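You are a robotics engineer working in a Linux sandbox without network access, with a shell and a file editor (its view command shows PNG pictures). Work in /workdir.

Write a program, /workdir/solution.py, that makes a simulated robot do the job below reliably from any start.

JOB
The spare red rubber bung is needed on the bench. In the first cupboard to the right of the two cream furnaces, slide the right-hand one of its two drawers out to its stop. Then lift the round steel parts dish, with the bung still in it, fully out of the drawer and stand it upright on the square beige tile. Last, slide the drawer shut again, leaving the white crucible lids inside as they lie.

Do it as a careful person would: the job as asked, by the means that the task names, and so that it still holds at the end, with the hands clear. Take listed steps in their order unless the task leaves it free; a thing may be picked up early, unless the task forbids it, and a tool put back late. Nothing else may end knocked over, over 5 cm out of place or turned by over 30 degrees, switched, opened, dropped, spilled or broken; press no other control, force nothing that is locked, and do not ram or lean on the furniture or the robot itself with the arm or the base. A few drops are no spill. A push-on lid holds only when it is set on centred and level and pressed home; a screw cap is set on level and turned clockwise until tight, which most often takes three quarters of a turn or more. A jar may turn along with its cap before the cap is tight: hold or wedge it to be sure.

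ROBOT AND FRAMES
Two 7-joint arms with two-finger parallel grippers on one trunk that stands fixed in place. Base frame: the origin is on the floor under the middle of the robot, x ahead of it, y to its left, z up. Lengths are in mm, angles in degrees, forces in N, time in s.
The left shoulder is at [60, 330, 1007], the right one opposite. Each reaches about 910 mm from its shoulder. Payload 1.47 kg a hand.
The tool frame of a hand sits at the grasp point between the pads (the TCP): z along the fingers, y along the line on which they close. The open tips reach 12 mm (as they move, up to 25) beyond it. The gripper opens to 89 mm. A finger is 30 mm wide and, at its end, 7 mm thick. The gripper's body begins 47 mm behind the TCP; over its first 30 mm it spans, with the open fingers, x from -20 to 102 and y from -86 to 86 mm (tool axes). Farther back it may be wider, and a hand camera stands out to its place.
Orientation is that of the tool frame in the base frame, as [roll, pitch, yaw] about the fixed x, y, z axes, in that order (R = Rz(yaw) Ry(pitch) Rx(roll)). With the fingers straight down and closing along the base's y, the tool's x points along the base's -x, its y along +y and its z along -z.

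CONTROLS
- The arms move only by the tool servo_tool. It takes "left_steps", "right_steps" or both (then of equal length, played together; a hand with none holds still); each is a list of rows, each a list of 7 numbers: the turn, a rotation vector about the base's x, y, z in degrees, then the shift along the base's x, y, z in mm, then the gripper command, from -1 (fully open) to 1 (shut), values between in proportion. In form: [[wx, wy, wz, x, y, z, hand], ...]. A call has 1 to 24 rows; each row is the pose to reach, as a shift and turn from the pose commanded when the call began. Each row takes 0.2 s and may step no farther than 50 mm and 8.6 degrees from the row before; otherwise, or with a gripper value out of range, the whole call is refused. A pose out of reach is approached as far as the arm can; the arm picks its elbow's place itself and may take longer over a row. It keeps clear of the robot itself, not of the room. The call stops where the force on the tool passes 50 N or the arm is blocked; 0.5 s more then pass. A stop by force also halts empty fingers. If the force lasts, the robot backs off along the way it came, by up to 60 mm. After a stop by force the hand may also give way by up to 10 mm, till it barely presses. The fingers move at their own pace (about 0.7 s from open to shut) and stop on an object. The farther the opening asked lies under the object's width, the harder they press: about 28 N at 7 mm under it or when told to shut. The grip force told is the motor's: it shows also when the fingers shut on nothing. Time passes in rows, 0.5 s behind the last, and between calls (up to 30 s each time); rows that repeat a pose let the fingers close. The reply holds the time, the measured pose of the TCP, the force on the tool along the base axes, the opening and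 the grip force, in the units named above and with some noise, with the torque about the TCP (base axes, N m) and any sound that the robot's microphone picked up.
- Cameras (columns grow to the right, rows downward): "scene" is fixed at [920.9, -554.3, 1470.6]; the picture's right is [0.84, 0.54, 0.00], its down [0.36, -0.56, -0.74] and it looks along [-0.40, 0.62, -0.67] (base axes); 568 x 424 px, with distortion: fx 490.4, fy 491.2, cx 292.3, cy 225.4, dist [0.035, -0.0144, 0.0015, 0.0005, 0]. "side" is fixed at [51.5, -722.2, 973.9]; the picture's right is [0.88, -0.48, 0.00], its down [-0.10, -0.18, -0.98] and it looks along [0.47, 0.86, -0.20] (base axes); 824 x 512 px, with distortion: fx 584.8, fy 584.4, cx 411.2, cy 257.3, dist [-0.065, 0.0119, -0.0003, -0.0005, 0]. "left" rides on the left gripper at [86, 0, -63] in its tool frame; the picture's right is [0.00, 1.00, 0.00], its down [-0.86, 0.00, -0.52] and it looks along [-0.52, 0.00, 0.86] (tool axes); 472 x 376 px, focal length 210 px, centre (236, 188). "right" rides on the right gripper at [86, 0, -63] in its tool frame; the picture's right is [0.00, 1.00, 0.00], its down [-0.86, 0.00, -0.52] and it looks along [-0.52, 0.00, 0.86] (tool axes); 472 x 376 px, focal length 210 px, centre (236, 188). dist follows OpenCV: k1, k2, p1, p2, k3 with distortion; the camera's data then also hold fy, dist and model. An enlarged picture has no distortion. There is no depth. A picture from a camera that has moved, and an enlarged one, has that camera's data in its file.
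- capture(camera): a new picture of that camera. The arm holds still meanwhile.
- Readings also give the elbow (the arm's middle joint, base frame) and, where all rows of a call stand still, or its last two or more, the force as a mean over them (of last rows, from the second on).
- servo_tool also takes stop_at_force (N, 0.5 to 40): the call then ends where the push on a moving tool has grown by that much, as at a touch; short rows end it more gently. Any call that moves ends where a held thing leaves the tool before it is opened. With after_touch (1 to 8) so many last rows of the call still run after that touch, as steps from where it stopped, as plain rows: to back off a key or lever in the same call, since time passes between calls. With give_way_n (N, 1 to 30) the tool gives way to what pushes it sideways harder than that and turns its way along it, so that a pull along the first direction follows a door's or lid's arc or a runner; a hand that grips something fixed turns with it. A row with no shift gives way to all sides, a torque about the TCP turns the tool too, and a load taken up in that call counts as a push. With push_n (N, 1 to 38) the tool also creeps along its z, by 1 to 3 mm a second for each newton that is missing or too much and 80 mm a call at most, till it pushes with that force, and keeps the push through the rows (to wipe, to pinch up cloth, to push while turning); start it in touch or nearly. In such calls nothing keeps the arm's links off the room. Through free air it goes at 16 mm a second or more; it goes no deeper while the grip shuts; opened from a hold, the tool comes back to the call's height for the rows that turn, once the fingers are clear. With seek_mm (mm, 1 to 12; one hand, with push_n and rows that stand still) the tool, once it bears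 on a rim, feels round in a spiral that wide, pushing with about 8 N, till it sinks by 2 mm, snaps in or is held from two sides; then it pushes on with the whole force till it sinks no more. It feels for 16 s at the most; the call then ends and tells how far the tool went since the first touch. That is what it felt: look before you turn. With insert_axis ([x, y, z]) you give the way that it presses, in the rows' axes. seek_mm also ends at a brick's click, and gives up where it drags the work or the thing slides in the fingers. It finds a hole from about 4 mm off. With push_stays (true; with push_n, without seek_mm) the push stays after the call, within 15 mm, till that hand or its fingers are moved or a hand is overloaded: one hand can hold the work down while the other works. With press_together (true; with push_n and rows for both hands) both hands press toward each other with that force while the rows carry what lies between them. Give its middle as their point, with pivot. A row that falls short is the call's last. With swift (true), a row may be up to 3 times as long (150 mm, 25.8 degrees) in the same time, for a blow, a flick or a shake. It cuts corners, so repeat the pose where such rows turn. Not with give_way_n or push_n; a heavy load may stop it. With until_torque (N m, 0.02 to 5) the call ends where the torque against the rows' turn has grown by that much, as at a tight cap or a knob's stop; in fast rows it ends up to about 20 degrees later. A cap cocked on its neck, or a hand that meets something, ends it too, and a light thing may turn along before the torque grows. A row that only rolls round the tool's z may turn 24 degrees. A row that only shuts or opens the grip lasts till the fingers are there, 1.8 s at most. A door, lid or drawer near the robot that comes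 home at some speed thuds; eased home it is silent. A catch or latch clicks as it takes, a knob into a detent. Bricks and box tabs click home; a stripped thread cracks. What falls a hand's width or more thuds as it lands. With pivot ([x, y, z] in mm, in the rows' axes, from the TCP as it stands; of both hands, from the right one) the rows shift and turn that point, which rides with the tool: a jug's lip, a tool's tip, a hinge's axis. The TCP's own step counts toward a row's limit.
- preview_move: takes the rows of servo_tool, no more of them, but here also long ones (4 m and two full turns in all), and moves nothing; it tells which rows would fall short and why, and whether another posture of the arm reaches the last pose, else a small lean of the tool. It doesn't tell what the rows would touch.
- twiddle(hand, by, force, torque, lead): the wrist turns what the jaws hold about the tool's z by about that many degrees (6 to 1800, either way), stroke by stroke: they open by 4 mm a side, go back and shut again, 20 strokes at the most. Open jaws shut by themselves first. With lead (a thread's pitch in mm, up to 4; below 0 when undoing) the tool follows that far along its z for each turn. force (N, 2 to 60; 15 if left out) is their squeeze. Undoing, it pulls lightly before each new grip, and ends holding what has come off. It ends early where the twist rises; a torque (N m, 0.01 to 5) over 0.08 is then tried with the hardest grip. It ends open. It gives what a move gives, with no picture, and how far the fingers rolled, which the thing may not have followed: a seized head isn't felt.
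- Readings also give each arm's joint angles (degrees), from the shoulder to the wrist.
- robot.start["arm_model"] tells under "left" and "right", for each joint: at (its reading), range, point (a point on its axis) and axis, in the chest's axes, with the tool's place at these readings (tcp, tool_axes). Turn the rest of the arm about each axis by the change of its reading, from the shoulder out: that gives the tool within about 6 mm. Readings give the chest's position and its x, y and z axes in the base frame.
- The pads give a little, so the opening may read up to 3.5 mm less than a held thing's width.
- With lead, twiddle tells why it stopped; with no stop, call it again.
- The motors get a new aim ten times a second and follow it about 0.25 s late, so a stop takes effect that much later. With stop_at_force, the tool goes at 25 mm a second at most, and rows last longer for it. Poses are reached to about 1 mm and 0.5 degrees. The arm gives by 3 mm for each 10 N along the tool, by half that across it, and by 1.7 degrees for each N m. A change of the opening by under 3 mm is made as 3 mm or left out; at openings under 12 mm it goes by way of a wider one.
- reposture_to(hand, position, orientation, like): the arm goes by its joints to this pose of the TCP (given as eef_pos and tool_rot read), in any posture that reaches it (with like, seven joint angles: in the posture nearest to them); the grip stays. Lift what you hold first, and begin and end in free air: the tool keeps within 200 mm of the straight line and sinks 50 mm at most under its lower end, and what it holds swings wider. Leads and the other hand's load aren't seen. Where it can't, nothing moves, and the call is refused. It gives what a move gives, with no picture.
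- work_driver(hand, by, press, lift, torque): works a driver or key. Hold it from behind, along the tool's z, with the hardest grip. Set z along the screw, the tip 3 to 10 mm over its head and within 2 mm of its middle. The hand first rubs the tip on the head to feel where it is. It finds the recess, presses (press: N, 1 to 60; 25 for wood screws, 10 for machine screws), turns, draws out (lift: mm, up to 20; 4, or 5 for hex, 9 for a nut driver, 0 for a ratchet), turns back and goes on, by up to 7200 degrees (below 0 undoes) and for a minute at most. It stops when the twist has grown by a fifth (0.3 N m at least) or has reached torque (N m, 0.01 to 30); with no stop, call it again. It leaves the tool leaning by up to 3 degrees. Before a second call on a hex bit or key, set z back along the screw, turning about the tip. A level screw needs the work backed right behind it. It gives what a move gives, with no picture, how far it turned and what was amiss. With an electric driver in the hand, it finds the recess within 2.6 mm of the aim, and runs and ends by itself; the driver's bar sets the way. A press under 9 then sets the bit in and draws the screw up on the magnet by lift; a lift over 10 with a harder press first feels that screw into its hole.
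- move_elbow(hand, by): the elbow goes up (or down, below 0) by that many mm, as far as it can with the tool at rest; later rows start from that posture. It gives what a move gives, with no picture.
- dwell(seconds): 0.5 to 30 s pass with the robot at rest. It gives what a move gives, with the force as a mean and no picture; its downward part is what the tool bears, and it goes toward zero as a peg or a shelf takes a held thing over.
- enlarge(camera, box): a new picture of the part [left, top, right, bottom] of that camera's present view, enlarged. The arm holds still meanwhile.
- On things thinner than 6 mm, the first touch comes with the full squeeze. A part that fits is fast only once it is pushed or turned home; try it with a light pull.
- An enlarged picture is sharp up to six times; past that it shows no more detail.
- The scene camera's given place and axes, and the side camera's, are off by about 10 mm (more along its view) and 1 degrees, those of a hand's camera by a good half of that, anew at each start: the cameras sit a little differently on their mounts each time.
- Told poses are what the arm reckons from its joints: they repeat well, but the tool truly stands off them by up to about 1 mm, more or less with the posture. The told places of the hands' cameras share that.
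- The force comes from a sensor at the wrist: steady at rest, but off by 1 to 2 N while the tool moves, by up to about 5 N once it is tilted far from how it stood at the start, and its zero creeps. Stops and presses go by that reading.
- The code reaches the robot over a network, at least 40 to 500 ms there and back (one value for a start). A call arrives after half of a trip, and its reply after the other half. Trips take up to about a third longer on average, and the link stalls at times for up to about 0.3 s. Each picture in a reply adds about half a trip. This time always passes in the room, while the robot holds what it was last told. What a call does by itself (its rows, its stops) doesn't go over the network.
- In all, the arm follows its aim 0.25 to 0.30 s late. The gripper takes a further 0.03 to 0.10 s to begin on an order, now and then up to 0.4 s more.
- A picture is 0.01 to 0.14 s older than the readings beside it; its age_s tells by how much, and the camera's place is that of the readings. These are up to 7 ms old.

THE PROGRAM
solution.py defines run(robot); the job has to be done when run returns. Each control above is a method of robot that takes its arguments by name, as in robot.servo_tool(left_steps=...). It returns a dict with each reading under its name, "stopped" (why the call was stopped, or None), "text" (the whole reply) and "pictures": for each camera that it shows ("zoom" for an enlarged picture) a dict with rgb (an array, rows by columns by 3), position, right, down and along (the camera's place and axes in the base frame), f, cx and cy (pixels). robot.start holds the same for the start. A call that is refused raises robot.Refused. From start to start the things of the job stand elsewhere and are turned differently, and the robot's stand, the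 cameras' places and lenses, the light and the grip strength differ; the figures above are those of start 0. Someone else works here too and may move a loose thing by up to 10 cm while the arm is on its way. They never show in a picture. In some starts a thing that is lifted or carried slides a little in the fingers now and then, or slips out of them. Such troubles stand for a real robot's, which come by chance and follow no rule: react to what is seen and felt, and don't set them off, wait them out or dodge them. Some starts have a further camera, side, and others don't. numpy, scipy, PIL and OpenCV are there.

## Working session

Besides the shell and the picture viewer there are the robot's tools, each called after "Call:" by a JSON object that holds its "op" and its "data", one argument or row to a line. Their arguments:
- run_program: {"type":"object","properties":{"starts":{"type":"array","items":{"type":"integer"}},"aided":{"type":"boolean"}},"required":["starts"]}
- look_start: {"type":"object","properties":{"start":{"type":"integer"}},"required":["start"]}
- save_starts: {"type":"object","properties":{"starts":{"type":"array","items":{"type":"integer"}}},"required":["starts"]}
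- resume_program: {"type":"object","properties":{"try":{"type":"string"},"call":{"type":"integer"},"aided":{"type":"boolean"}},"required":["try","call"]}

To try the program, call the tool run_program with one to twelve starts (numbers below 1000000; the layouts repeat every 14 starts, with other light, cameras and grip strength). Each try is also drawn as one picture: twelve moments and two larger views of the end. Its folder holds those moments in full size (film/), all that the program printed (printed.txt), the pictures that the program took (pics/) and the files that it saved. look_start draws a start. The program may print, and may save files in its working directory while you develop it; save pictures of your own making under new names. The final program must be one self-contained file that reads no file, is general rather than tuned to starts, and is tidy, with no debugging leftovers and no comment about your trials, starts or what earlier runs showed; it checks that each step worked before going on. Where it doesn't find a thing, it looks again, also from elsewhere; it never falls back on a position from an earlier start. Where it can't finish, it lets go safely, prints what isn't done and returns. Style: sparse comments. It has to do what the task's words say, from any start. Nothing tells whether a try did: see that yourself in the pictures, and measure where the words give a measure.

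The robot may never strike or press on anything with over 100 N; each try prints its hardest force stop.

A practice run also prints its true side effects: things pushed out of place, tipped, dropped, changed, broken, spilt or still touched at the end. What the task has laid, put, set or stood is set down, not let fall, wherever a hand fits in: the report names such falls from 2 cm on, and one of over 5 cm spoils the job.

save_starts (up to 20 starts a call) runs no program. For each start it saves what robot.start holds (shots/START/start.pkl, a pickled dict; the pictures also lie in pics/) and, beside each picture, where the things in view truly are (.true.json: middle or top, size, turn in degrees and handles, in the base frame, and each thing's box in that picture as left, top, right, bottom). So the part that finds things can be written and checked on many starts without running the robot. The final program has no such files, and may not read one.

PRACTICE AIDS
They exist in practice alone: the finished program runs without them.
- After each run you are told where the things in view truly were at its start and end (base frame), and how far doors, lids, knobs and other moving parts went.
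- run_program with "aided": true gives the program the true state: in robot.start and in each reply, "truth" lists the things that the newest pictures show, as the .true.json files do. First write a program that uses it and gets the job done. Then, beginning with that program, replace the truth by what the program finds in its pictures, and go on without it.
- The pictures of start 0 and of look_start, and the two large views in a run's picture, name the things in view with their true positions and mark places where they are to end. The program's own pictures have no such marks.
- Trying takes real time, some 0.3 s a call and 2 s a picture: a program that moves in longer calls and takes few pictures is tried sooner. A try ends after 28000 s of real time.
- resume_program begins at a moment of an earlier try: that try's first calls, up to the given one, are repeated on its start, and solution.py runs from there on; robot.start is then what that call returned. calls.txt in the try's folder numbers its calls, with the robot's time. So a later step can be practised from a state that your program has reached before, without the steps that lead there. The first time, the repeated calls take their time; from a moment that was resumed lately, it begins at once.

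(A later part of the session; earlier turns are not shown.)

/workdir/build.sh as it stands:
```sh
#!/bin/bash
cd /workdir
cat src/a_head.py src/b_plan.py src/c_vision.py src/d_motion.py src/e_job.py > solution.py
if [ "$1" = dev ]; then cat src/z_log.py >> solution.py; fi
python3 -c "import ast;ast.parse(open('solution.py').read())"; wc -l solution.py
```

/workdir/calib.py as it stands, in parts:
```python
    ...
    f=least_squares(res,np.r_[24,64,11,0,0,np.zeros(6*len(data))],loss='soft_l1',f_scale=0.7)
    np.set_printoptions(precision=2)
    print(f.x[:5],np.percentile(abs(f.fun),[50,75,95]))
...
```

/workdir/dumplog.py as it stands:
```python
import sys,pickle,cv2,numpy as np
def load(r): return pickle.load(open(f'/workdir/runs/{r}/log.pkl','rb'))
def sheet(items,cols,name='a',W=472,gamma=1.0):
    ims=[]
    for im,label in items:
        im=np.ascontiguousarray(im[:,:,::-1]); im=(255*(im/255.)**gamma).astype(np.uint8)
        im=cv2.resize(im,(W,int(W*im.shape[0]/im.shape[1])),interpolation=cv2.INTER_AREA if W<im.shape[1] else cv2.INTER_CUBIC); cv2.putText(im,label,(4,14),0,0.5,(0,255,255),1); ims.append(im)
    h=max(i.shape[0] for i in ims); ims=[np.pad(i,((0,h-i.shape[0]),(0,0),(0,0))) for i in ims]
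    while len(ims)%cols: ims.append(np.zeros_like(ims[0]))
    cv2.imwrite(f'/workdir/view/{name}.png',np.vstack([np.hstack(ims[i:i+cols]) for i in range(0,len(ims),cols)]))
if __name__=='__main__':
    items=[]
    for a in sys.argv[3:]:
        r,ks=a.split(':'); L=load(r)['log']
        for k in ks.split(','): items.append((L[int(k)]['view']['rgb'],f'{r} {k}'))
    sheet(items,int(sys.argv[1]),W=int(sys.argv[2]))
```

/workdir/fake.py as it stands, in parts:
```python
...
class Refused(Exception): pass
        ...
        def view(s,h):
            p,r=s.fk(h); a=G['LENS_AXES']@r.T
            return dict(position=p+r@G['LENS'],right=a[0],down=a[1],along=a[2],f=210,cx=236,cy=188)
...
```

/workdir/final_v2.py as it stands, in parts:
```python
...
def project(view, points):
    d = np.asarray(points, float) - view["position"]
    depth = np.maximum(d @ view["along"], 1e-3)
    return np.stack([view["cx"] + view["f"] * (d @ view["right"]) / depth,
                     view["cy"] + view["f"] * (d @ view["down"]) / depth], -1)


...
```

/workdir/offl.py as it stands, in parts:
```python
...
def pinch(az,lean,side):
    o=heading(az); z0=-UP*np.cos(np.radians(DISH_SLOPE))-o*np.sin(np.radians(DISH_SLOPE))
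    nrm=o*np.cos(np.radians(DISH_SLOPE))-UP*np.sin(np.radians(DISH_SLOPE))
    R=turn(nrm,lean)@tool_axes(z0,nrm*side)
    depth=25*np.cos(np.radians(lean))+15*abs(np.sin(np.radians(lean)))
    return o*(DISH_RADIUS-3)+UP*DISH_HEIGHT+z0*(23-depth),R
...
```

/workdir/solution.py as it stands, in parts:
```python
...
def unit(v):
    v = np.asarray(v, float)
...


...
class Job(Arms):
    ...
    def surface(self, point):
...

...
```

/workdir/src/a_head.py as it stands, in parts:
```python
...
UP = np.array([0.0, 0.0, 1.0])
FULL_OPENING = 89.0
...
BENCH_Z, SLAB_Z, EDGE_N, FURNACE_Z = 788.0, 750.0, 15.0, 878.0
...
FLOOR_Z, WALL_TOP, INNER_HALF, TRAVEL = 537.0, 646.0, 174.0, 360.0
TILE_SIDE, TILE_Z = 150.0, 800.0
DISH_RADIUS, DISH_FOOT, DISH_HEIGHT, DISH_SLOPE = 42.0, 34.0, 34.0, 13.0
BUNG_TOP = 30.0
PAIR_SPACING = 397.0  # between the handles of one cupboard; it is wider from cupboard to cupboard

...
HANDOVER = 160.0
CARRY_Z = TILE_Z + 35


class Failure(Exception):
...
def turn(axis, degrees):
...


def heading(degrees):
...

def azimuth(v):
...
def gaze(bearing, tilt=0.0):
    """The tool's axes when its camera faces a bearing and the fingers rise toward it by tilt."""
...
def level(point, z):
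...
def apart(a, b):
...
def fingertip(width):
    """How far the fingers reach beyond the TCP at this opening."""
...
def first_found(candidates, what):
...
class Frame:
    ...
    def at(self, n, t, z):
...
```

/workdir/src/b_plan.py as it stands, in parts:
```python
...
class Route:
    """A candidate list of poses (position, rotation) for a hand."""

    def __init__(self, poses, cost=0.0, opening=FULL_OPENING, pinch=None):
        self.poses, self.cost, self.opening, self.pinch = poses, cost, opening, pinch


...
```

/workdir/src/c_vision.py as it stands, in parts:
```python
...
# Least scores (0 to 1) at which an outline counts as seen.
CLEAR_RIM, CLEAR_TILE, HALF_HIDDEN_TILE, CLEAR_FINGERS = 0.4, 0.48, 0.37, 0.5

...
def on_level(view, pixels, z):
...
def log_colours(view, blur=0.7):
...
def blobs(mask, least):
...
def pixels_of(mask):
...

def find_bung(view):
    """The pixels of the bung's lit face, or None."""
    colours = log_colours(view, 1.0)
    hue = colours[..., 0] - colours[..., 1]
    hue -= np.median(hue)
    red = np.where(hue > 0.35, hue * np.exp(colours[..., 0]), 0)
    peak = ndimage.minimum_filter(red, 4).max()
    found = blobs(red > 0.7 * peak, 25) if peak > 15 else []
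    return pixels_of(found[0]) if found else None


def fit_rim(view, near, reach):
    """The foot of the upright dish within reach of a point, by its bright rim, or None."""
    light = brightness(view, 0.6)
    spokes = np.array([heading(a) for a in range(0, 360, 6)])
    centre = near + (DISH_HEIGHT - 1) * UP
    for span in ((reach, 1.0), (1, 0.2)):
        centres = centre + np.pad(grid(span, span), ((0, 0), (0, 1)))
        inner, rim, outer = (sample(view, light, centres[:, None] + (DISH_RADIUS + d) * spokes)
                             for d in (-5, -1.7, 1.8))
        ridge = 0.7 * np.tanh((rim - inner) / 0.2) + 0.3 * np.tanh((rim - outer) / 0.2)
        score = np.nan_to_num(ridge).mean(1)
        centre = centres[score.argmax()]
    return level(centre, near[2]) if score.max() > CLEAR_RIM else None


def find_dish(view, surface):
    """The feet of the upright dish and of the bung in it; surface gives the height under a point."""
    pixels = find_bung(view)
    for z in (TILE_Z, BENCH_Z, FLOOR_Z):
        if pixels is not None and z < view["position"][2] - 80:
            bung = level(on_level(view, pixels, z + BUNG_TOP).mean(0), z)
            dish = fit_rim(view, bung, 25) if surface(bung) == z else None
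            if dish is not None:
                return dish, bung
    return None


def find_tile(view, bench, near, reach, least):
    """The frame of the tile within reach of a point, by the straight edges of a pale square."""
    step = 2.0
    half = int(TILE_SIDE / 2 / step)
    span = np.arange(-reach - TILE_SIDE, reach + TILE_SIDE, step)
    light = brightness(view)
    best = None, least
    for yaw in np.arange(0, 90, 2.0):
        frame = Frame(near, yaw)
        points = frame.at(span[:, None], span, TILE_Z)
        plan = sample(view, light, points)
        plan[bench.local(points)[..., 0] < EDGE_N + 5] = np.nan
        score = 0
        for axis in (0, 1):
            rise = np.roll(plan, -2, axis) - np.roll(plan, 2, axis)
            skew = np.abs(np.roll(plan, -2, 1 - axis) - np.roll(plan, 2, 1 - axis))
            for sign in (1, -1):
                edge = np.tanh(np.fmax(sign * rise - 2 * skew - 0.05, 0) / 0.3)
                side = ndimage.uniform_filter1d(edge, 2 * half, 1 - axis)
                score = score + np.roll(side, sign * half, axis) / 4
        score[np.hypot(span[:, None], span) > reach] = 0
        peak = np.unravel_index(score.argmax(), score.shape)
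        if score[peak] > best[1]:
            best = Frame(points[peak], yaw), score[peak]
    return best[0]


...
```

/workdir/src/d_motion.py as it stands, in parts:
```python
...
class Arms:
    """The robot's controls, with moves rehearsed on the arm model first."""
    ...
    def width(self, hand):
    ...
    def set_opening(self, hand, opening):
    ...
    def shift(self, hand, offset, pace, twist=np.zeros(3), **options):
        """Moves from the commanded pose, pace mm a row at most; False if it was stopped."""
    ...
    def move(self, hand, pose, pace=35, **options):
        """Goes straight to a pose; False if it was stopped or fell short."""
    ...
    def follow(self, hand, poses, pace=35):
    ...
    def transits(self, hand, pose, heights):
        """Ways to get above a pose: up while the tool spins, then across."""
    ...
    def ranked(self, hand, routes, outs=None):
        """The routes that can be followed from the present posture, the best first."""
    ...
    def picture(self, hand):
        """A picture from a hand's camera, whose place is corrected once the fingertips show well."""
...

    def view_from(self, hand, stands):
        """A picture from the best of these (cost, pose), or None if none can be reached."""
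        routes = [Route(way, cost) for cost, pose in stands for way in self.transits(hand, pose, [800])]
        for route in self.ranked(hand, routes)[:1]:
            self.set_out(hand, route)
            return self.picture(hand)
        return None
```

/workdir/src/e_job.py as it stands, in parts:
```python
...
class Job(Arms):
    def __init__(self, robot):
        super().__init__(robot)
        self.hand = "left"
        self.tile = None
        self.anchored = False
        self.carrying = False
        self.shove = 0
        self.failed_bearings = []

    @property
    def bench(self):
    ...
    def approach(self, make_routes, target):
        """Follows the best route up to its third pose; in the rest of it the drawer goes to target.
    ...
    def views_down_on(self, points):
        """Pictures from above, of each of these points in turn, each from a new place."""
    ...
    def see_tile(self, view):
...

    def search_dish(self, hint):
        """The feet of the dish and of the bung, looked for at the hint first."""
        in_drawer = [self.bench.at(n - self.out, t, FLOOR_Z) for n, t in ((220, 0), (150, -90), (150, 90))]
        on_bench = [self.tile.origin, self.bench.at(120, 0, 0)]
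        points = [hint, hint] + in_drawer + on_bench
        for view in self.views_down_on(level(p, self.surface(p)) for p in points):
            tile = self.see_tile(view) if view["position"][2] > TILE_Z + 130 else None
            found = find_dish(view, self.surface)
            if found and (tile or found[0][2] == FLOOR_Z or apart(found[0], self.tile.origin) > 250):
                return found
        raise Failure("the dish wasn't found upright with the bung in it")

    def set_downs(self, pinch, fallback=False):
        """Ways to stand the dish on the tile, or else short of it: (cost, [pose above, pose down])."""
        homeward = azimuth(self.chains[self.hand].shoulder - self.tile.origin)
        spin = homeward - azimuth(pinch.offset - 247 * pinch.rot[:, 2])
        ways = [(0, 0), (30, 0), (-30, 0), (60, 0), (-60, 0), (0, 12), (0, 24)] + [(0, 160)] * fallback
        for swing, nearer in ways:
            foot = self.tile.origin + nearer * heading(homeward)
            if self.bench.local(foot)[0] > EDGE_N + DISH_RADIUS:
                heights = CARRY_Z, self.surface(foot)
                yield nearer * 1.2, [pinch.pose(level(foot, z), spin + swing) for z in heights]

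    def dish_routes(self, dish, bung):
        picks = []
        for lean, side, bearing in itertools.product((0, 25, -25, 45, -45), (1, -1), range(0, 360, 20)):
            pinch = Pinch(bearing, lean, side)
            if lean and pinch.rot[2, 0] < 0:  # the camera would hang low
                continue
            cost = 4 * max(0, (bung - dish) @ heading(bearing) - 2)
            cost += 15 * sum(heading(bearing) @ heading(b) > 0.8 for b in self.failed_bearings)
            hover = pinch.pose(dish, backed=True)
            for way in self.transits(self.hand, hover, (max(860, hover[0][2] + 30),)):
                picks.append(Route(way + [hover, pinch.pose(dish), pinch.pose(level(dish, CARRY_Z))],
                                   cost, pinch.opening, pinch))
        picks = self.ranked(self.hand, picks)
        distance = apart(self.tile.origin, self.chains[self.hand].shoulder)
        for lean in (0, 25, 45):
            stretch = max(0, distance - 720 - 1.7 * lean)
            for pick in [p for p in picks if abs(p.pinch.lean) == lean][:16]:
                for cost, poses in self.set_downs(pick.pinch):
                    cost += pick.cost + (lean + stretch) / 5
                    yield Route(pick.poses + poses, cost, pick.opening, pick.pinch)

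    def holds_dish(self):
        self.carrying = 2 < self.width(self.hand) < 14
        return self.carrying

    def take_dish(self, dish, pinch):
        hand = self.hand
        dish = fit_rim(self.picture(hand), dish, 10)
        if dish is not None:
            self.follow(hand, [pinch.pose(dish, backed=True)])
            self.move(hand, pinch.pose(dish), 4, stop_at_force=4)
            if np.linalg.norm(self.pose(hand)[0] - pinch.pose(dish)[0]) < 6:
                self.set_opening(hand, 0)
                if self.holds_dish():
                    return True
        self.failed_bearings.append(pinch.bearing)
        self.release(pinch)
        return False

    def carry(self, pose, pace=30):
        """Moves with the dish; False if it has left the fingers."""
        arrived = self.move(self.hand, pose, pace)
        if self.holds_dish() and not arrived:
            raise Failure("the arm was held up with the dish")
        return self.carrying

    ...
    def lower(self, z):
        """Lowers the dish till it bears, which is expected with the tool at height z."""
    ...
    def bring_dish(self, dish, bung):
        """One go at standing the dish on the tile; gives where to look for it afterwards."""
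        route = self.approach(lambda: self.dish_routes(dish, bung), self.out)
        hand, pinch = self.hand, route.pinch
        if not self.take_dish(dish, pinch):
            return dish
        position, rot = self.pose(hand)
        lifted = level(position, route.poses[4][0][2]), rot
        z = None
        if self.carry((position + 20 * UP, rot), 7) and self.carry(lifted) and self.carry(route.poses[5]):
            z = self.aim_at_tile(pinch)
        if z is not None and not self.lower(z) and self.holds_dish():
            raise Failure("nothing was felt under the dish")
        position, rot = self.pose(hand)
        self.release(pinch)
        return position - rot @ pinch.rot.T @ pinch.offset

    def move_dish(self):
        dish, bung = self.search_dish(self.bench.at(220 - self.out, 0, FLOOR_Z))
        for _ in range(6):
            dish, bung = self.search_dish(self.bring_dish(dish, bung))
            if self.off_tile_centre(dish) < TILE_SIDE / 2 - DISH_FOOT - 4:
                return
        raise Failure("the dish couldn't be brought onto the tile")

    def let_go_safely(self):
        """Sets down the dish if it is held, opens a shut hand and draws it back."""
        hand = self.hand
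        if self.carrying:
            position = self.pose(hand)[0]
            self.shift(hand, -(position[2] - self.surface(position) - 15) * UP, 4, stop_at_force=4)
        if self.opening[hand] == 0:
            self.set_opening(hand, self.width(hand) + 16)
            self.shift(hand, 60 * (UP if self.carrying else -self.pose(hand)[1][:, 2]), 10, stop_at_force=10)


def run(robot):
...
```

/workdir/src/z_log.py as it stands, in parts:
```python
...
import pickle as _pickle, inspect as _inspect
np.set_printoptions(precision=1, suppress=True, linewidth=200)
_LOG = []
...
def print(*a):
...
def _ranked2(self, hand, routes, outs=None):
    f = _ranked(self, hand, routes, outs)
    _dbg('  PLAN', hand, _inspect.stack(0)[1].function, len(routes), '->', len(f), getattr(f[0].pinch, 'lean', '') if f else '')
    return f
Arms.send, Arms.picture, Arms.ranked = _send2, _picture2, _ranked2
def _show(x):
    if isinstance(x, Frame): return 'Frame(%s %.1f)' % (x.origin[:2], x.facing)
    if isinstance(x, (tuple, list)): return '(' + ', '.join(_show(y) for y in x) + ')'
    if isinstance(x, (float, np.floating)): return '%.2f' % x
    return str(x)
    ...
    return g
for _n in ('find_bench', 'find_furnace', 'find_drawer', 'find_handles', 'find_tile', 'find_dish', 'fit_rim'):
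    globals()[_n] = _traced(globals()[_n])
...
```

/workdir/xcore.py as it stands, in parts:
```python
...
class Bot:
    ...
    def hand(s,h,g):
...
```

```bash
cd /workdir && tail -3 runs/017_start7/debug.txt | cut -c1-200; python3 - <<'E'
from dumplog import *
import final_v2 as S
items=[]
for s in range(10):
    L=load(f'017_start{s}')['log']
    for e in L[-3:]:
        T={x['name']:x for x in e['truth']}
        if 'rubber bung' not in T: print(s,'no bung'); continue
        b=T['rubber bung']; uv=S.project(e['v'],np.array(b['centre']))
        if e is L[-3]: print(s,b,T['steel weighing dish']['centre'],T['steel weighing dish']['tilt'])
        im=np.pad(e['v']['rgb'],((60,60),(60,60),(0,0))); x,y=(uv+60).astype(int)
        items.append((im[y-45:y+45,x-45:x+45],f'{s} t{b["tilt"]}'))
sheet(items,6,W=220)
E
```

```text
  PIC 7 ['view_from', 'views_down_on', '_carry2'] lens [-1.3  0.7 10.3] 0.75 [('dish', [604.0, -142.0, 554.0], 0), ('tile', [885.0, 369.0, 794.0], 0), ('bung', [599.0, -151.0, 554.0], 0)]
Not done: standing the dish on the tile, shutting the drawer, drawing the hand back (dropped).
  109.1 l 24 {'stop': 4} [518.8, -83.2, 559.6] F [0.3, -0.1, 2.4] w 88.7 0.3 q [ 83  93 -49 100 -13 -38  79] the force on the tool changed   
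0 {'name': 'rubber bung', 'centre': [582.0, -169.0, 553.0], 'size': [30.0, 30.0, 26.0], 'yaw': -25.0, 'tilt': 96, 'foot_top_z': [533.0, 574.0]} [582.0, -170.0, 554.0] 0
1 {'name': 'rubber bung', 'centre': [615.0, -174.0, 553.0], 'size': [30.0, 30.0, 26.0], 'yaw': 75.0, 'tilt': 96, 'foot_top_z': [533.0, 574.0]} [608.0, -166.0, 554.0] 0
2 {'name': 'rubber bung', 'centre': [642.0, -139.0, 553.0], 'size': [30.0, 30.0, 26.0], 'yaw': 94.0, 'tilt': 96, 'foot_top_z': [533.0, 574.0]} [630.0, -133.0, 554.0] 0
3 {'name': 'rubber bung', 'centre': [432.0, 343.0, 553.0], 'size': [30.0, 30.0, 26.0], 'yaw': 103.0, 'tilt': 96, 'foot_top_z': [533.0, 574.0]} [431.0, 338.0, 554.0] 0
4 {'name': 'rubber bung', 'centre': [620.0, -161.0, 554.0], 'size': [30.0, 30.0, 26.0], 'yaw': 103.0, 'tilt': 97, 'foot_top_z': [532.0, 577.0]} [615.0, -172.0, 554.0] 0
5 {'name': 'rubber bung', 'centre': [528.0, 17.0, 554.0], 'size': [30.0, 30.0, 26.0], 'yaw': -80.0, 'tilt': 96, 'foot_top_z': [533.0, 574.0]} [515.0, 11.0, 554.0] 0
6 {'name': 'rubber bung', 'centre': [306.0, -377.0, 554.0], 'size': [30.0, 30.0, 26.0], 'yaw': -90.0, 'tilt': 0, 'foot_top_z': [541.0, 567.0]} [309.0, -373.0, 554.0] 0
7 {'name': 'rubber bung', 'centre': [599.0, -151.0, 554.0], 'size': [30.0, 30.0, 26.0], 'yaw': 82.0, 'tilt': 0, 'foot_top_z': [541.0, 567.0]} [604.0, -142.0, 554.0] 0
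8 {'name': 'rubber bung', 'centre': [648.0, -110.0, 553.0], 'size': [30.0, 30.0, 26.0], 'yaw': -68.0, 'tilt': 96, 'foot_top_z': [533.0, 574.0]} [638.0, -120.0, 554.0] 0
9 {'name': 'rubber bung', 'centre': [601.0, -238.0, 549.0], 'size': [30.0, 30.0, 26.0], 'yaw': 18.0, 'tilt': 96, 'foot_top_z': [529.0, 570.0]} [591.0, -136.0, 554.0] 0
```

View /workdir/view/a.png

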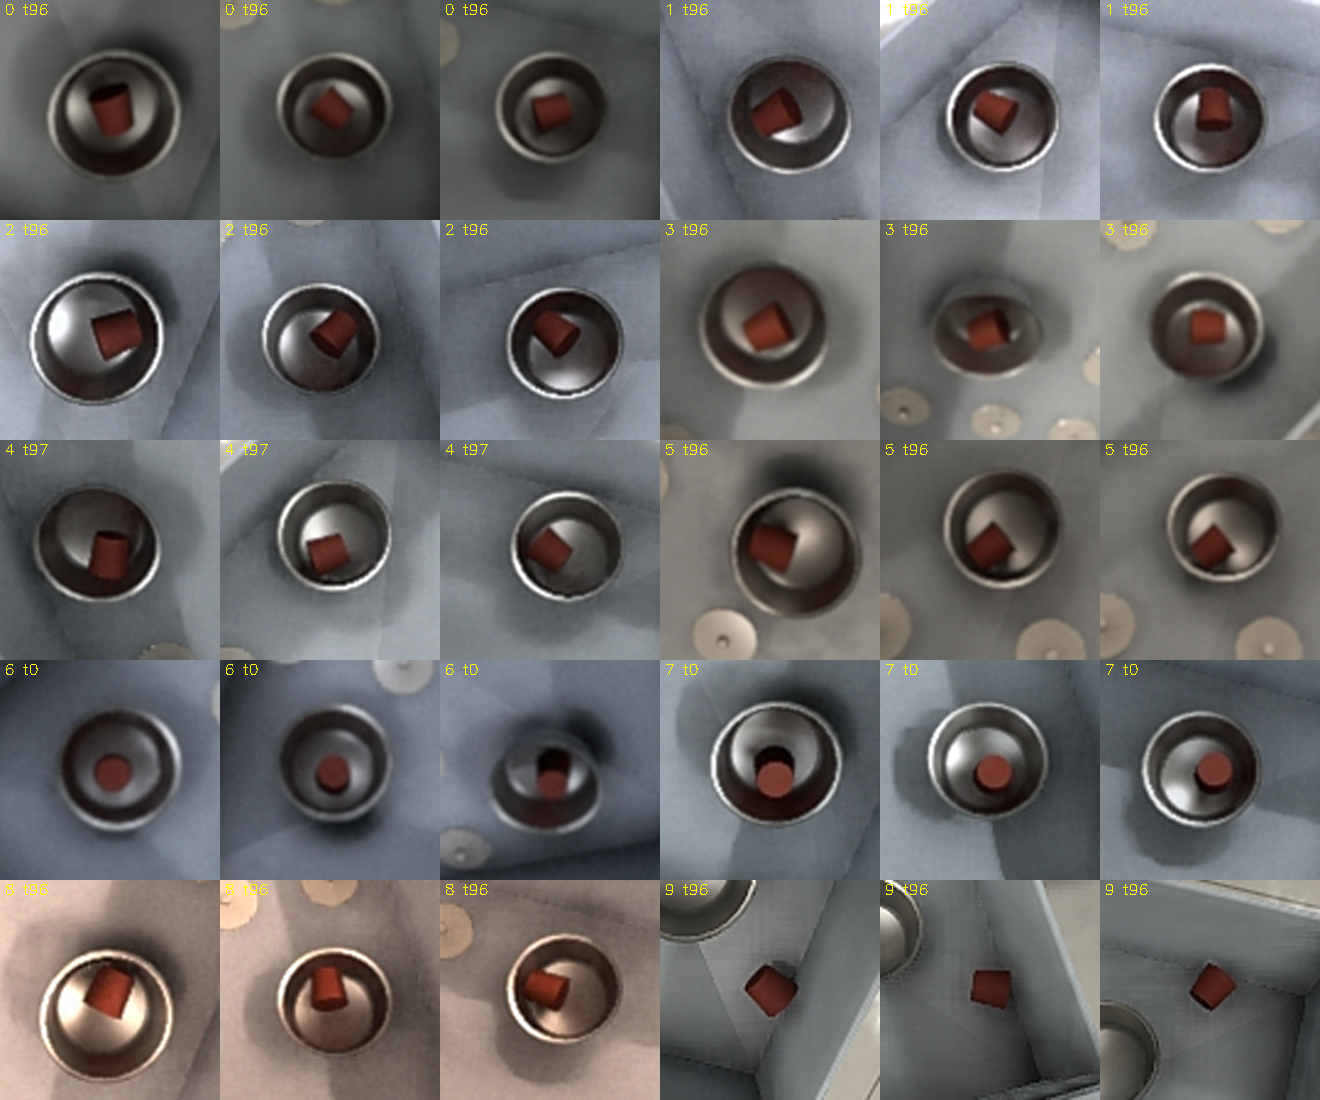

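```bash
cd /workdir && cp -r src src_v2 && python3 - <<'E'
p='src/a_head.py'
s=open(p).read()
s=s.replace('''DISH_RADIUS, DISH_FOOT, DISH_HEIGHT, DISH_SLOPE = 42.0, 34.0, 34.0, 13.0
BUNG_TOP = 30.0
''','''DISH_RADIUS, DISH_FOOT, DISH_HEIGHT, DISH_SLOPE, DISH_FLOOR = 42.0, 34.0, 34.0, 13.0, 4.0
BUNG_FOOT, BUNG_CROWN, BUNG_HEIGHT, BUNG_SLOPE = 14.3, 11.5, 26.0, 6.0
''')
open(p,'w').write(s)

p='src/c_vision.py'
s=open(p).read()
a=s.index('def find_bung(view):'); b=s.index('def fit_rim(')
s=s[:a]+'''def find_bung(view, surface):
    """The points that the bung may rest on; surface gives the height under a point."""
    colours = log_colours(view, 1.0)
    hue = colours[..., 0] - colours[..., 1]
    hue -= np.median(hue)
    red = np.where(hue > 0.35, hue * np.exp(colours[..., 0]), 0)
    peak = ndimage.minimum_filter(red, 4).max()
    if peak <= 15:
        return []
    feet = [level(on_level(view, pixels_of(lit), z + DISH_FLOOR + BUNG_HEIGHT).mean(0), z)
            for lit in blobs(red > 0.7 * peak, 25)[:1]
            for z in (TILE_Z, BENCH_Z, FLOOR_Z) if z < view["position"][2] - 80]
    return [foot for foot in feet if surface(foot) == foot[2]]


def draw_bung(view, middle, rot):
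    """How a bung with these axes would show when lit from above."""
    ring, axis = np.array([heading(a) for a in range(0, 361, 15)]) @ rot.T, rot[:, 2]
    foot = middle - BUNG_HEIGHT / 2 * axis + BUNG_FOOT * ring
    crown = middle + BUNG_HEIGHT / 2 * axis + BUNG_CROWN * ring
    faces = [(np.array([foot[k], foot[k + 1], crown[k + 1], crown[k]]), ring[k]) for k in range(24)]
    image = np.zeros(view["rgb"].shape[:2], np.float32)
    for corners, normal in faces + [(foot, -axis), (crown, axis)]:
        if normal @ (view["position"] - corners[0]) > 0:
            cv2.fillConvexPoly(image, project(view, corners).round().astype(np.int32), 0.2 + normal[2])
    return np.maximum(image, 0)


def fit_bung(view, near):
    """The middle of the bung in an enlarged view and its axis from foot to crown, or None."""
    rgb = view["rgb"].astype(np.float32)
    red = np.maximum(rgb[..., 0] - 1.4 * rgb[..., 1], 0)
    margin, lying = len(red) // 5, turn(heading(90), 90 + BUNG_SLOPE)
    best = None, CLEAR_BUNG
    for rot in [np.eye(3)] + [turn(UP, a) @ lying for a in range(0, 360, 6)]:
        drawn = draw_bung(view, near, rot)[margin:-margin, margin:-margin]
        _, score, _, corner = cv2.minMaxLoc(cv2.matchTemplate(red, drawn, cv2.TM_CCOEFF_NORMED))
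        if score > best[1]:
            best = (on_level(view, project(view, near) + corner - margin, near[2]), rot[:, 2]), score
    return best[0]


'''+s[b:]
a=s.index('def find_dish('); b=s.index('def find_tile(')
s=s[:a]+'''def find_dish(view, surface, reach):
    """The feet of the upright dish and of the bung within reach of it, or None."""
    for bung in find_bung(view, surface):
        dish = fit_rim(view, bung, reach)
        if dish is not None:
            return dish, bung
    return None


'''+s[b:]
s=s.replace('''    for span in ((reach, 1.0), (1, 0.2)):
''','''    step = max(1.0, reach / 75)
    for span in ((reach, step), (step, 0.2)):
''')
s=s.replace('''CLEAR_RIM, CLEAR_TILE, HALF_HIDDEN_TILE, CLEAR_FINGERS = 0.4, 0.48, 0.37, 0.5''','''CLEAR_RIM, CLEAR_BUNG, CLEAR_TILE, HALF_HIDDEN_TILE, CLEAR_FINGERS = 0.4, 0.75, 0.48, 0.37, 0.5''')
open(p,'w').write(s)
E
./build.sh; cat > tbung.py <<'E'
import glob,sys,numpy as np,cv2,time
from dumplog import load
import solution as S
def zoomed(v,near,Z=5):
    uv=S.project(v,near); half=int(45*v['f']/((near-v['position'])@v['along']))
    x,y=np.round(uv).astype(int)-half
    im=np.pad(v['rgb'],((100,100),(100,100),(0,0)),mode='edge')[y+100:y+100+2*half,x+100:x+100+2*half]
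    im=cv2.resize(im,None,fx=Z,fy=Z,interpolation=cv2.INTER_CUBIC)
    return dict(v,rgb=im,f=v['f']*Z,cx=(v['cx']-x+.5)*Z-.5,cy=(v['cy']-y+.5)*Z-.5)
def scores(v,near):
    rgb=v['rgb'].astype(np.float32); red=np.maximum(rgb[...,0]-1.4*rgb[...,1],0)
    m=len(red)//5; ly=S.turn(S.heading(90),96); out=[]
    for rot in [np.eye(3)]+[S.turn(S.UP,a)@ly for a in range(0,360,6)]:
        out.append(cv2.matchTemplate(red,S.draw_bung(v,near,rot)[m:-m,m:-m],cv2.TM_CCOEFF_NORMED).max())
    return np.array(out)
if __name__=='__main__':
  for s in range(10):
    L=load(f'017_start{s}')['log']; line=''
    for e in L[-3:]:
        b=[x for x in e['truth'] if x['name']=='rubber bung'][0]; v=e['v']
        foot=S.find_bung(v,lambda p:537.)[0]; near=foot+(13+4*(s!=9))*S.UP
        z=zoomed(v,near); sc=scores(z,near); k=sc[1:].argmax(); r=S.fit_bung(z,near)
        d=S.find_dish(v,lambda p:537.,150); D=[x for x in e['truth'] if x['name'][-4:]=='dish'][0]
        line+=' | up %.2f ly %.2f@%3d rev %.2f err %.1f dish %s'%(sc[0],sc[1+k],6*k,sc[1+(k+30)%60],S.apart(r[0],b['centre']) if r else -1,'%.1f'%S.apart(d[0],D['centre']) if d else None)
    print(s,'tilt',b['tilt'],line)
E
python3 tbung.py
```

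```text
1077 solution.py
0 tilt 96  | up 0.92 ly 0.96@258 rev 0.92 err 2.5 dish 0.3 | up 0.91 ly 0.96@258 rev 0.94 err 0.6 dish 0.3 | up 0.90 ly 0.97@258 rev 0.94 err 0.8 dish 1.3
1 tilt 96  | up 0.85 ly 0.94@330 rev 0.92 err 3.1 dish 2.3 | up 0.87 ly 0.95@330 rev 0.92 err 2.7 dish 1.9 | up 0.87 ly 0.93@330 rev 0.90 err 1.6 dish 2.6
2 tilt 96  | up 0.87 ly 0.96@348 rev 0.94 err 1.6 dish 2.0 | up 0.86 ly 0.94@348 rev 0.92 err 2.8 dish 2.8 | up 0.84 ly 0.92@348 rev 0.91 err 3.3 dish 3.1
3 tilt 96  | up 0.90 ly 0.96@  0 rev 0.94 err 4.5 dish 3.6 | up 0.85 ly 0.94@162 rev 0.92 err 6.6 dish None | up 0.92 ly 0.95@  6 rev 0.91 err 6.0 dish 5.5
4 tilt 97  | up 0.83 ly 0.93@204 rev 0.87 err 0.7 dish 1.0 | up 0.90 ly 0.96@204 rev 0.94 err 3.5 dish 1.3 | up 0.89 ly 0.95@198 rev 0.93 err 1.3 dish 1.0
5 tilt 96  | up 0.87 ly 0.96@ 12 rev 0.94 err 3.3 dish 2.8 | up 0.90 ly 0.97@  6 rev 0.95 err 2.4 dish 4.4 | up 0.92 ly 0.94@  6 rev 0.93 err 1.9 dish 5.0
6 tilt 0  | up 0.96 ly 0.86@252 rev 0.85 err 1.5 dish 1.0 | up 0.94 ly 0.90@ 54 rev 0.87 err 3.6 dish 0.6 | up 0.86 ly 0.88@132 rev 0.86 err 0.5 dish 2.1
7 tilt 0  | up 0.86 ly 0.88@ 60 rev 0.87 err 2.1 dish 1.9 | up 0.94 ly 0.91@ 12 rev 0.89 err 1.6 dish 2.1 | up 0.93 ly 0.93@336 rev 0.91 err 2.0 dish 2.3
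8 tilt 96  | up 0.88 ly 0.97@ 36 rev 0.94 err 3.8 dish 1.6 | up 0.86 ly 0.93@ 36 rev 0.90 err 4.3 dish 2.6 | up 0.84 ly 0.94@ 36 rev 0.92 err 4.7 dish 3.4
9 tilt 96  | up 0.85 ly 0.95@108 rev 0.90 err 4.6 dish 2.5 | up 0.86 ly 0.95@114 rev 0.92 err 2.4 dish 1.7 | up 0.84 ly 0.95@114 rev 0.91 err 1.7 dish 1.2
```

```bash
cd /workdir && cat > tb2.py <<'E'
import glob,sys,numpy as np,cv2,pickle,os
from dumplog import load
import solution as S
from tbung import zoomed
data=[]
for s in range(10):
    for e in load(f'017_start{s}')['log'][-3:]:
        v=e['v']; near=S.find_bung(v,lambda p:537.)[0]+(13+4*(s!=9))*S.UP
        data.append((f'17_{s}',s not in (6,7),zoomed(v,near,4),near))
for d in sorted(glob.glob('runs/01[16]_start*'))[::2]:
    if '944445' in d: continue
    for e in load(d[5:])['log']:
        if 'search_dish' in e['who']:
            v=e['v']; z=537. if v['position'][2]<960 else 800.
            f=S.find_bung(v,lambda p:z)
            if f: data.append((d[5:],False,zoomed(v,f[0]+17*S.UP,4),f[0]+17*S.UP))
print(len(data))
def draw(view,middle,rot):
    ring,axis=np.array([S.heading(a) for a in range(0,361,15)])@rot.T,rot[:,2]
    foot=middle-13*axis+S.BUNG_FOOT*ring; crown=middle+13*axis+S.BUNG_CROWN*ring
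    faces=[(np.array([foot[k],foot[k+1],crown[k+1],crown[k]]),S.unit(ring[k]+ring[k+1])+0.1*axis) for k in range(24)]
    im=np.full(view['rgb'].shape[:2],-9,np.float32)
    for c,n in faces+[(foot,-axis),(crown,axis)]:
        if n@(view['position']-c[0])>0: cv2.fillConvexPoly(im,S.project(view,c).round().astype(np.int32),float(n[2]))
    return im
ly=S.turn(S.heading(90),96); rots=[np.eye(3)]+[S.turn(S.UP,a)@ly for a in range(0,360,10)]
NZ=[[draw(v,near,r) for r in rots] for _,_,v,near in data]
for k,amb,pw,blur in [(1.4,.2,1,0),(1.4,0,1,0),(1.4,-.1,1,0),(1.4,0,1,3),(1.4,0,.7,3),(1.4,0,1.5,3),(1.2,0,1,3),(1.6,0,1,3),(1.6,0,.7,3),(1.4,.1,1,3),(1.4,-.15,.7,3),(1.4,-.15,1,3),(1.4,-.15,.5,3)]:
    mg=[];rv=[];best=[]
    for (nm,lying,v,near),nz in zip(data,NZ):
        rgb=v['rgb'].astype(np.float32); red=np.maximum(rgb[...,0]-k*rgb[...,1],0); m=len(red)//5
        sc=[]
        for n in nz:
            t=np.maximum(n+amb,0)**pw
            if blur: t=cv2.GaussianBlur(t,(0,0),blur)
            sc.append(cv2.matchTemplate(red,t[m:-m,m:-m],cv2.TM_CCOEFF_NORMED).max())
        sc=np.array(sc); j=sc[1:].argmax()
        mg.append((sc[1+j]-sc[0])*(1 if lying else -1)); best.append(sc.max())
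        if lying: rv.append(sc[1+j]-sc[1+(j+18)%36])
    mg=np.array(mg); L=np.array([d[1] for d in data])
    print(k,amb,pw,blur,'lying margin',np.sort(mg[L])[:3].round(3),'standing',np.sort(mg[~L])[:3].round(3),'rev',np.round(np.min(rv),3),np.round(np.median(rv),3),'best min',np.round(min(best),2))
E
python3 tb2.py
```

```text
54
1.4 0.2 1 0 lying margin [0.018 0.022 0.025] standing [-0.014 -0.014 -0.006] rev 0.001 0.023 best min 0.87
1.4 0 1 0 lying margin [0.029 0.031 0.051] standing [-0.029 -0.026 -0.014] rev 0.001 0.02 best min 0.88
1.4 -0.1 1 0 lying margin [0.039 0.04  0.063] standing [-0.05  -0.046 -0.035] rev 0.001 0.021 best min 0.88
1.4 0 1 3 lying margin [0.01 0.01 0.03] standing [-0.016 -0.009 -0.008] rev 0.001 0.017 best min 0.91
1.4 0 0.7 3 lying margin [0.005 0.008 0.019] standing [-0.002 -0.     0.   ] rev 0.001 0.02 best min 0.9
1.4 0 1.5 3 lying margin [0.005 0.011 0.029] standing [-0.031 -0.028 -0.013] rev 0.004 0.016 best min 0.91
1.2 0 1 3 lying margin [0.031 0.037 0.039] standing [-0.002 -0.002  0.003] rev 0.0 0.019 best min 0.93
1.6 0 1 3 lying margin [-0.008  0.004  0.005] standing [-0.034 -0.032 -0.029] rev 0.0 0.016 best min 0.85
1.6 0 0.7 3 lying margin [-0.013 -0.002  0.004] standing [-0.019 -0.015 -0.006] rev 0.001 0.016 best min 0.85
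1.4 0.1 1 3 lying margin [0.006 0.007 0.024] standing [-0.009 -0.005 -0.003] rev 0.0 0.019 best min 0.9
1.4 -0.15 0.7 3 lying margin [0.018 0.021 0.037] standing [-0.035 -0.018 -0.015] rev 0.003 0.018 best min 0.9
1.4 -0.15 1 3 lying margin [0.014 0.017 0.034] standing [-0.042 -0.028 -0.02 ] rev 0.001 0.018 best min 0.91
1.4 -0.15 0.5 3 lying margin [0.017 0.023 0.037] standing [-0.026 -0.013 -0.009] rev 0.005 0.018 best min 0.89
```

```bash
cd /workdir && python3 - <<'E'
p='src/d_motion.py'
s=open(p).read()
old='''    def view_from(self, hand, stands):'''
new='''    def enlarged(self, hand, view, point, radius):
        """The part of the present view round a point, enlarged; None if it isn't wholly in view."""
        half = radius * view["f"] / ((point - view["position"]) @ view["along"])
        box = np.round(project(view, point) + [[-half], [half]]).astype(int)
        if box.min() < 0 or (box[1] > view["rgb"].shape[1::-1]).any():
            return None
        zoom = self.robot.enlarge(camera=hand, box=box.ravel().tolist())["pictures"]["zoom"]
        return dict(zoom, position=view["position"])

    def view_from(self, hand, stands):'''
assert old in s
s=s.replace(old,new)
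open(p,'w').write(s)

p='src/b_plan.py'
s=open(p).read()
old='''    """A candidate list of poses (position, rotation) for a hand."""

    def __init__(self, poses, cost=0.0, opening=FULL_OPENING, pinch=None):
        self.poses, self.cost, self.opening, self.pinch = poses, cost, opening, pinch
'''
new='''    """A candidate list of poses (position, rotation) for a hand, and the hold that it leads to."""

    def __init__(self, poses, cost=0.0, opening=FULL_OPENING, hold=None):
        self.poses, self.cost, self.opening, self.hold = poses, cost, opening, hold
'''
assert old in s
open(p,'w').write(s.replace(old,new))

p='src/e_job.py'
s=open(p).read()
s=s.replace('p.pinch','p.hold').replace('pick.pinch','pick.hold').replace('route.pinch','route.hold')
def rep(old,new):
    global s
    assert s.count(old)==1,(s.count(old),old)
    s=s.replace(old,new)
rep('''        self.carrying = False
        self.shove = 0
''','''        self.carrying = False
        self.fallen = False
        self.shove = 0
''')
a=s.index('    def search_dish(self, hint):'); b=s.index('    def set_downs(')
s=s[:a]+'''    def searching_views(self, hint):
        """Pictures from above: of the hint first, then of the drawer and the bench."""
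        in_drawer = [self.bench.at(n - self.out, t, FLOOR_Z) for n, t in ((220, 0), (150, -90), (150, 90))]
        on_bench = [self.tile.origin, self.bench.at(120, 0, 0)]
        return self.views_down_on(level(p, self.surface(p)) for p in [hint, hint] + in_drawer + on_bench)

    def search_dish(self, hint, reach=IN_DISH):
        """The feet of the dish and of the bung within reach of it."""
        for view in self.searching_views(hint):
            tile = self.see_tile(view) if view["position"][2] > TILE_Z + 130 else None
            found = find_dish(view, self.surface, reach)
            if found and (tile or found[0][2] == FLOOR_Z or apart(found[0], self.tile.origin) > 250):
                return found
        raise Failure("the dish wasn't found upright with the bung in it")

'''+s[b:]
rep('''    def holds_dish(self):
        self.carrying = 2 < self.width(self.hand) < 14
        return self.carrying
''','''    def loaded(self):
        """Whether something is between the shut fingers; if it has gone, the fall is noted."""
        held = self.width(self.hand) > 2
        self.fallen |= self.carrying and not held
        self.carrying = held
        return held
''')
rep('''            if np.linalg.norm(self.pose(hand)[0] - pinch.pose(dish)[0]) < 6:
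                self.set_opening(hand, 0)
                if self.holds_dish():
                    return True
''','''            astride = np.linalg.norm(self.pose(hand)[0] - pinch.pose(dish)[0]) < 6
            if astride and self.set_opening(hand, 0) < 14 and self.loaded():
                return True
''')
rep('''        """Moves with the dish; False if it has left the fingers."""
        arrived = self.move(self.hand, pose, pace)
        if self.holds_dish() and not arrived:
            raise Failure("the arm was held up with the dish")
''','''        """Moves with a load; False if it has left the fingers."""
        arrived = self.move(self.hand, pose, pace)
        if self.loaded() and not arrived:
            raise Failure("the arm was held up with its load")
''')
rep('''not self.lower(z) and self.holds_dish():''','''not self.lower(z) and self.loaded():''')
rep('''            dish, bung = self.search_dish(self.bring_dish(dish, bung))
''','''            hint = self.bring_dish(dish, bung)
            if self.fallen:
                hint = self.tidy_after_fall(hint)
            dish, bung = self.search_dish(hint)
''')
rep('''    def let_go_safely(self):
        """Sets down the dish if it is held, opens a shut hand and draws it back."""
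''','''    # -- the bung, after a fall

    def search_bung(self, hint, dish):
        """The middle of the bung and its axis."""
        for view in self.searching_views(hint):
            for foot in find_bung(view, self.surface):
                near = foot + (BUNG_HEIGHT / 2 + DISH_FLOOR * (apart(foot, dish) < IN_DISH)) * UP
                zoom = self.enlarged(self.hand, view, near, 45)
                found = zoom and fit_bung(zoom, near)
                if found:
                    return found
        raise Failure("the bung wasn't found")

    def bung_routes(self, bung, axis, dish):
        """Ways to take the bung; their hold is the turn that it then gets toward upright."""
        tips = level(dish, bung[2] - 2) if apart(bung, dish) < IN_DISH else bung
        grips = []
        for quarter, lean, toward in itertools.product(range(0, 360, 90), (0, 12, 24), range(0, 360, 45)):
            rot = turn(heading(toward), lean) @ gaze(azimuth(axis) + quarter)
            aside = abs((bung - tips) @ rot[:, 1])
            if aside < 12 and (lean or not toward):
                grips.append((50 + lean ** 2 / 20 + aside ** 2 / 4, rot, np.eye(3)))
        if axis[2] < 0.5 and tips is bung:
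            righting = turn(np.cross(axis, UP), 80)
            grips += [(0, gaze(azimuth(axis), -50), righting), (0, gaze(azimuth(-axis), 30), righting)]
        for cost, rot, righting in grips:
            pose = tips - fingertip(2 * BUNG_CROWN) * rot[:, 2], rot
            hover = pose[0] - 45 * rot[:, 2], rot
            for way in self.transits(self.hand, hover, (BUNG_CARRY_Z,)):
                yield Route(way + [hover, pose, (level(pose[0], BUNG_CARRY_Z), rot)], cost, 46, righting)

    def bung_set_downs(self, bung, axis, righting, targets):
        """Ways to bring the held bung's middle to one of the targets, best with its crown homeward."""
        position, rot = self.pose(self.hand)
        for target, spin in itertools.product(targets, range(-150, 151, 30)):
            turned = turn(UP, spin) @ righting
            down, tool = target + turned @ bung, turned @ rot
            homeward = unit(level(self.chains[self.hand].shoulder - target, 0))
            poses = [(level(down, position[2]), tool), (down - 45 * tool[:, 2], tool), (down, tool)]
            yield Route(poses, -10 * (turned @ axis) @ homeward, 40)

    def reach_down(self, pose, dish):
        """Goes along the fingers to a pose, in the dish as it shows from here; True if it got there."""
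        position, rot = pose
        if apart(position, dish) < IN_DISH:
            position = position + first_found([fit_rim(self.picture(self.hand), dish, 20)], "the dish") - dish
        self.follow(self.hand, [(position - 35 * rot[:, 2], rot)])
        self.move(self.hand, (position, rot), 3, stop_at_force=4)
        return np.linalg.norm(self.pose(self.hand)[0] - position) < 5

    def bring_bung(self, bung, axis, dish, targets):
        """One go at moving the bung; gives where to look for it afterwards."""
        route = self.approach(lambda: self.bung_routes(bung, axis, dish), self.out)
        hand, (grip, lifted) = self.hand, route.poses[3:]
        if self.reach_down(grip, dish) and self.set_opening(hand, 0) > BUNG_CROWN and self.carry(lifted):
            routes = list(self.bung_set_downs(grip[0] - bung, axis, route.hold, targets))
            over, hover, down = first_found(self.ranked(hand, routes), "a place for the bung").poses
            if self.carry(over) and self.carry(hover):
                self.reach_down(down, dish)
        position, rot = self.pose(hand)
        self.set_opening(hand, 40)
        self.carrying = False
        self.shift(hand, -50 * rot[:, 2], 10)
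        return position + fingertip(0) * rot[:, 2]

    def restore_bung(self, dish, bung):
        """Stands the bung in the dish again; a toppled one is righted on the bench, where there is room."""
        spots = [self.bench.at(110, t, BENCH_Z + BUNG_HEIGHT / 2 + 1) for t in range(-250, 251, 50)]
        spots = [p for p in spots if min(apart(p, self.tile.origin), apart(p, dish)) > TILE_SIDE]
        home = dish + (DISH_FLOOR + BUNG_HEIGHT / 2) * UP
        for _ in range(7):
            bung, axis = self.search_bung(bung, dish)
            standing = axis[2] > 0.5
            if standing and apart(bung, dish) < IN_DISH:
                return
            bung = self.bring_bung(bung, axis, dish, [home] if standing else spots)
        raise Failure("it wouldn't stand")

    def tidy_after_fall(self, hint):
        dish, bung = self.search_dish(hint, 150)
        try:
            self.restore_bung(dish, bung)
        except Failure as trouble:
            print(f"Not done: standing the fallen bung up in the dish again ({trouble}).")
            self.let_go_safely()
        self.fallen = False
        return dish

    def let_go_safely(self):
        """Sets down what is held, opens a shut hand and draws it back."""
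''')
rep('''            self.shift(hand, 60 * (UP if self.carrying else -self.pose(hand)[1][:, 2]), 10, stop_at_force=10)
''','''            self.shift(hand, 60 * (UP if self.carrying else -self.pose(hand)[1][:, 2]), 10, stop_at_force=10)
        self.carrying = False
''')
open(p,'w').write(s)

p='src/a_head.py'
s=open(p).read()
rep('''CARRY_Z = TILE_Z + 35
''','''CARRY_Z, BUNG_CARRY_Z = TILE_Z + 35, TILE_Z + 90
IN_DISH = 25.0  # the bung is no farther than this from the dish's middle
''')
open(p,'w').write(s)

p='src/z_log.py'
s=open(p).read()
rep("getattr(f[0].pinch, 'lean', '') if f else '')","getattr(f[0].hold, 'lean', round(f[0].cost)) if f else '')")
rep("'find_dish', 'fit_rim')","'find_dish', 'fit_rim', 'fit_bung')")
rep('''def _show(x):''','''_enlarged = Arms.enlarged
def _enlarged2(self, hand, view, point, radius):
    z = _enlarged(self, hand, view, point, radius)
    _LOG[-1].update(zoom=z, near=point)
    return z
Arms.enlarged = _enlarged2
def _show(x):''')
rep("precision=1","precision=2")
open(p,'w').write(s)
E
./build.sh dev; grep -n "^3[3-9]\|^4[0-9]" runs/017_start1/calls.txt; tail -14 runs/017_start1/debug.txt | cut -c1-150
```

```text
1239 solution.py
33:33 72.3 s servo_tool
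34:34 72.4 s capture
35:35 73.3 s servo_tool
36:36 75.7 s servo_tool
37:37 77.0 s servo_tool
38:38 78.2 s servo_tool
39:39 79.1 s servo_tool
40:40 81.1 s servo_tool
41:41 82.4 s servo_tool
42:42 85.8 s servo_tool
43:43 86.0 s capture
44:44 89.7 s servo_tool
45:45 89.8 s capture
46:46 93.2 s servo_tool
47:47 93.3 s capture
48:48 104.2 s servo_tool
DROP at 203.95867436729282
  81.1 l 6  [577.8, -149.3, 782.6] F [-0.4, -2.9, -0.7] w 8.4 28.0 q [  7  55  40  95  32  11 -70]   
  82.4 l 3  [577.7, -149.7, 857.7] F [-0.2, -3.0, -0.2] w 12.1 0.2 q [  7  45  39  97  32  17 -64]  ['heard:thud'] ['heard: thud']
  PLAN left view_from 216 -> 80 
  85.8 l 12  [556.2, -163.3, 827.4] F [0.1, -0.5, 0.0] w 88.7 0.0 q [ 35  60  21  51 -19  72 -98]   
  PIC 5 ['view_from', 'views_down_on', '_carry2'] lens [ 1.8 -1.5 -2.1] 0.81 [('dish', [608.0, -166.0, 554.0], 0), ('tile', [937.0, 295.0, 794.0], 0),
  PLAN left view_from 216 -> 58 
  89.7 l 10  [577.2, -60.2, 828.4] F [-0.2, -3.0, 0.0] w 88.7 0.1 q [ -8  44  44 104  30  24 -95]   
  PIC 6 ['view_from', 'views_down_on', '_carry2'] lens [ 1.8 -1.5 -2.1] 0.81 [('dish', [608.0, -166.0, 554.0], 0), ('tile', [937.0, 295.0, 794.0], 0),
  PLAN left view_from 216 -> 57 
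  93.2 l 8  [500.1, -104.7, 827.6] F [-0.9, -1.3, -0.9] w 88.7 0.0 q [ 16  49  53 112  66 -49 -69]   
  PIC 7 ['view_from', 'views_down_on', '_carry2'] lens [ 1.8 -1.5 -2.1] 0.81 [('dish', [608.0, -166.0, 554.0], 0), ('tile', [937.0, 295.0, 794.0], 0),
Not done: standing the dish on the tile, shutting the drawer, drawing the hand back (dropped).
  104.2 l 24 {'stop': 4} [500.5, -106.2, 583.2] F [-0.9, -1.3, -0.9] w 88.7 0.0 q [ 24  86  39  94  31 -54 -50] the arm was blocked (forearm o  ['hard
```

```bash
cd /workdir && sed -i 's/self.holds_dish()/self.loaded()/' src/z_drop.py && cat > dropbuild.sh <<'E'
#!/bin/bash
cd /workdir && ./build.sh dev && cat src/z_drop.py >> solution.py && echo "_LOOK_AND_STOP = False" >> solution.py
E
chmod +x dropbuild.sh && ./dropbuild.sh
```

```text
1239 solution.py
```

Call:
{"op": "run_program", "data": {
  "starts": [1,5],
  "aided": true
}}

```text
start 1: the program ran to its end; ended at 184 s after 94 calls; force stops 0; side effects: none; picture: runs/018_start1/film.png
truly, at the start (base frame, mm): right furnace right drawer middle [785.0, 169.0, 576.0], slid to 0.0 (shut 0.0, open 360.0); cooling tile middle [937.0, 295.0, 794.0], turned 14.0 degrees; right furnace latch middle [236.0, 545.0, 1066.0], turned to -0.0 degrees (shut 0.0, open 120.0)
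truly, at the end (base frame, mm): right furnace right drawer middle [785.0, 169.0, 576.0], slid to -0.0 (shut 0.0, open 360.0); steel weighing dish middle [938.0, 295.0, 817.0], turned 142.0 degrees; cooling tile middle [937.0, 295.0, 794.0], turned 14.0 degrees; right furnace latch middle [236.0, 545.0, 1066.0], turned to -0.0 degrees (shut 0.0, open 120.0); spare thermocouple middle [616.0, 622.0, 792.0], turned 35.0 degrees; right furnace door middle [133.0, 710.0, 1073.0], turned to 0.0 degrees (shut 0.0, open 110.0)
truly, parts that move: right furnace right drawer slides from 0 (shut) to 360 (open) mm: 0 at the start, 0 to 360 on the way, -0 at the end; right furnace latch turns from 0 (shut) to 120 (open) degrees: -0 at the start, -0 to -0 on the way, -0 at the end; right furnace cupboard right door turns from 0 (shut) to 105 (open) degrees: 0 at the start, 0 to 0 on the way, 0 at the end; right furnace left drawer slides from 0 (shut) to 360 (open) mm: 0 at the start, 0 to 0 on the way, 0 at the end; right furnace door turns from 0 (shut) to 110 (open) degrees: 0 at the start, 0 to 0 on the way, 0 at the end
The dish stands on the tile with the bung in it, and the drawer is shut.

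start 5: the program ran to its end; ended at 306 s after 164 calls; force stops 0; side effects: bung was pushed out of place; weighing dish was dropped, not set down; steel weighing dish was let fall 14 cm into its place; picture: runs/018_start5/film.png
truly, at the start (base frame, mm): right furnace right drawer middle [825.0, 64.0, 576.0], slid to 0.0 (shut 0.0, open 360.0); cooling tile middle [743.0, 56.0, 794.0], turned 162.0 degrees
truly, at the end (base frame, mm): right furnace right drawer middle [465.0, 64.0, 576.0], slid to 360.0 (shut 0.0, open 360.0); steel weighing dish middle [488.0, 16.0, 554.0], turned 26.0 degrees; cooling tile middle [743.0, 56.0, 794.0], turned 162.0 degrees; rubber bung middle [736.0, 315.0, 801.0], turned 98.0 degrees
truly, parts that move: right furnace right drawer slides from 0 (shut) to 360 (open) mm: 0 at the start, 0 to 360 on the way, 360 at the end; right furnace cupboard right door turns from 0 (shut) to 105 (open) degrees: 0 at the start, 0 to 0 on the way, 0 at the end; right furnace left drawer slides from 0 (shut) to 360 (open) mm: 0 at the start, 0 to 0 on the way, 0 at the end; right furnace latch turns from 0 (shut) to 120 (open) degrees: -0 at the start, -0 to -0 on the way, -0 at the end
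Not done: standing the fallen bung up in the dish again (it wouldn't stand).
Not done: standing the dish on the tile, shutting the drawer, drawing the hand back (the dish wasn't found upright with the bung in it).
```

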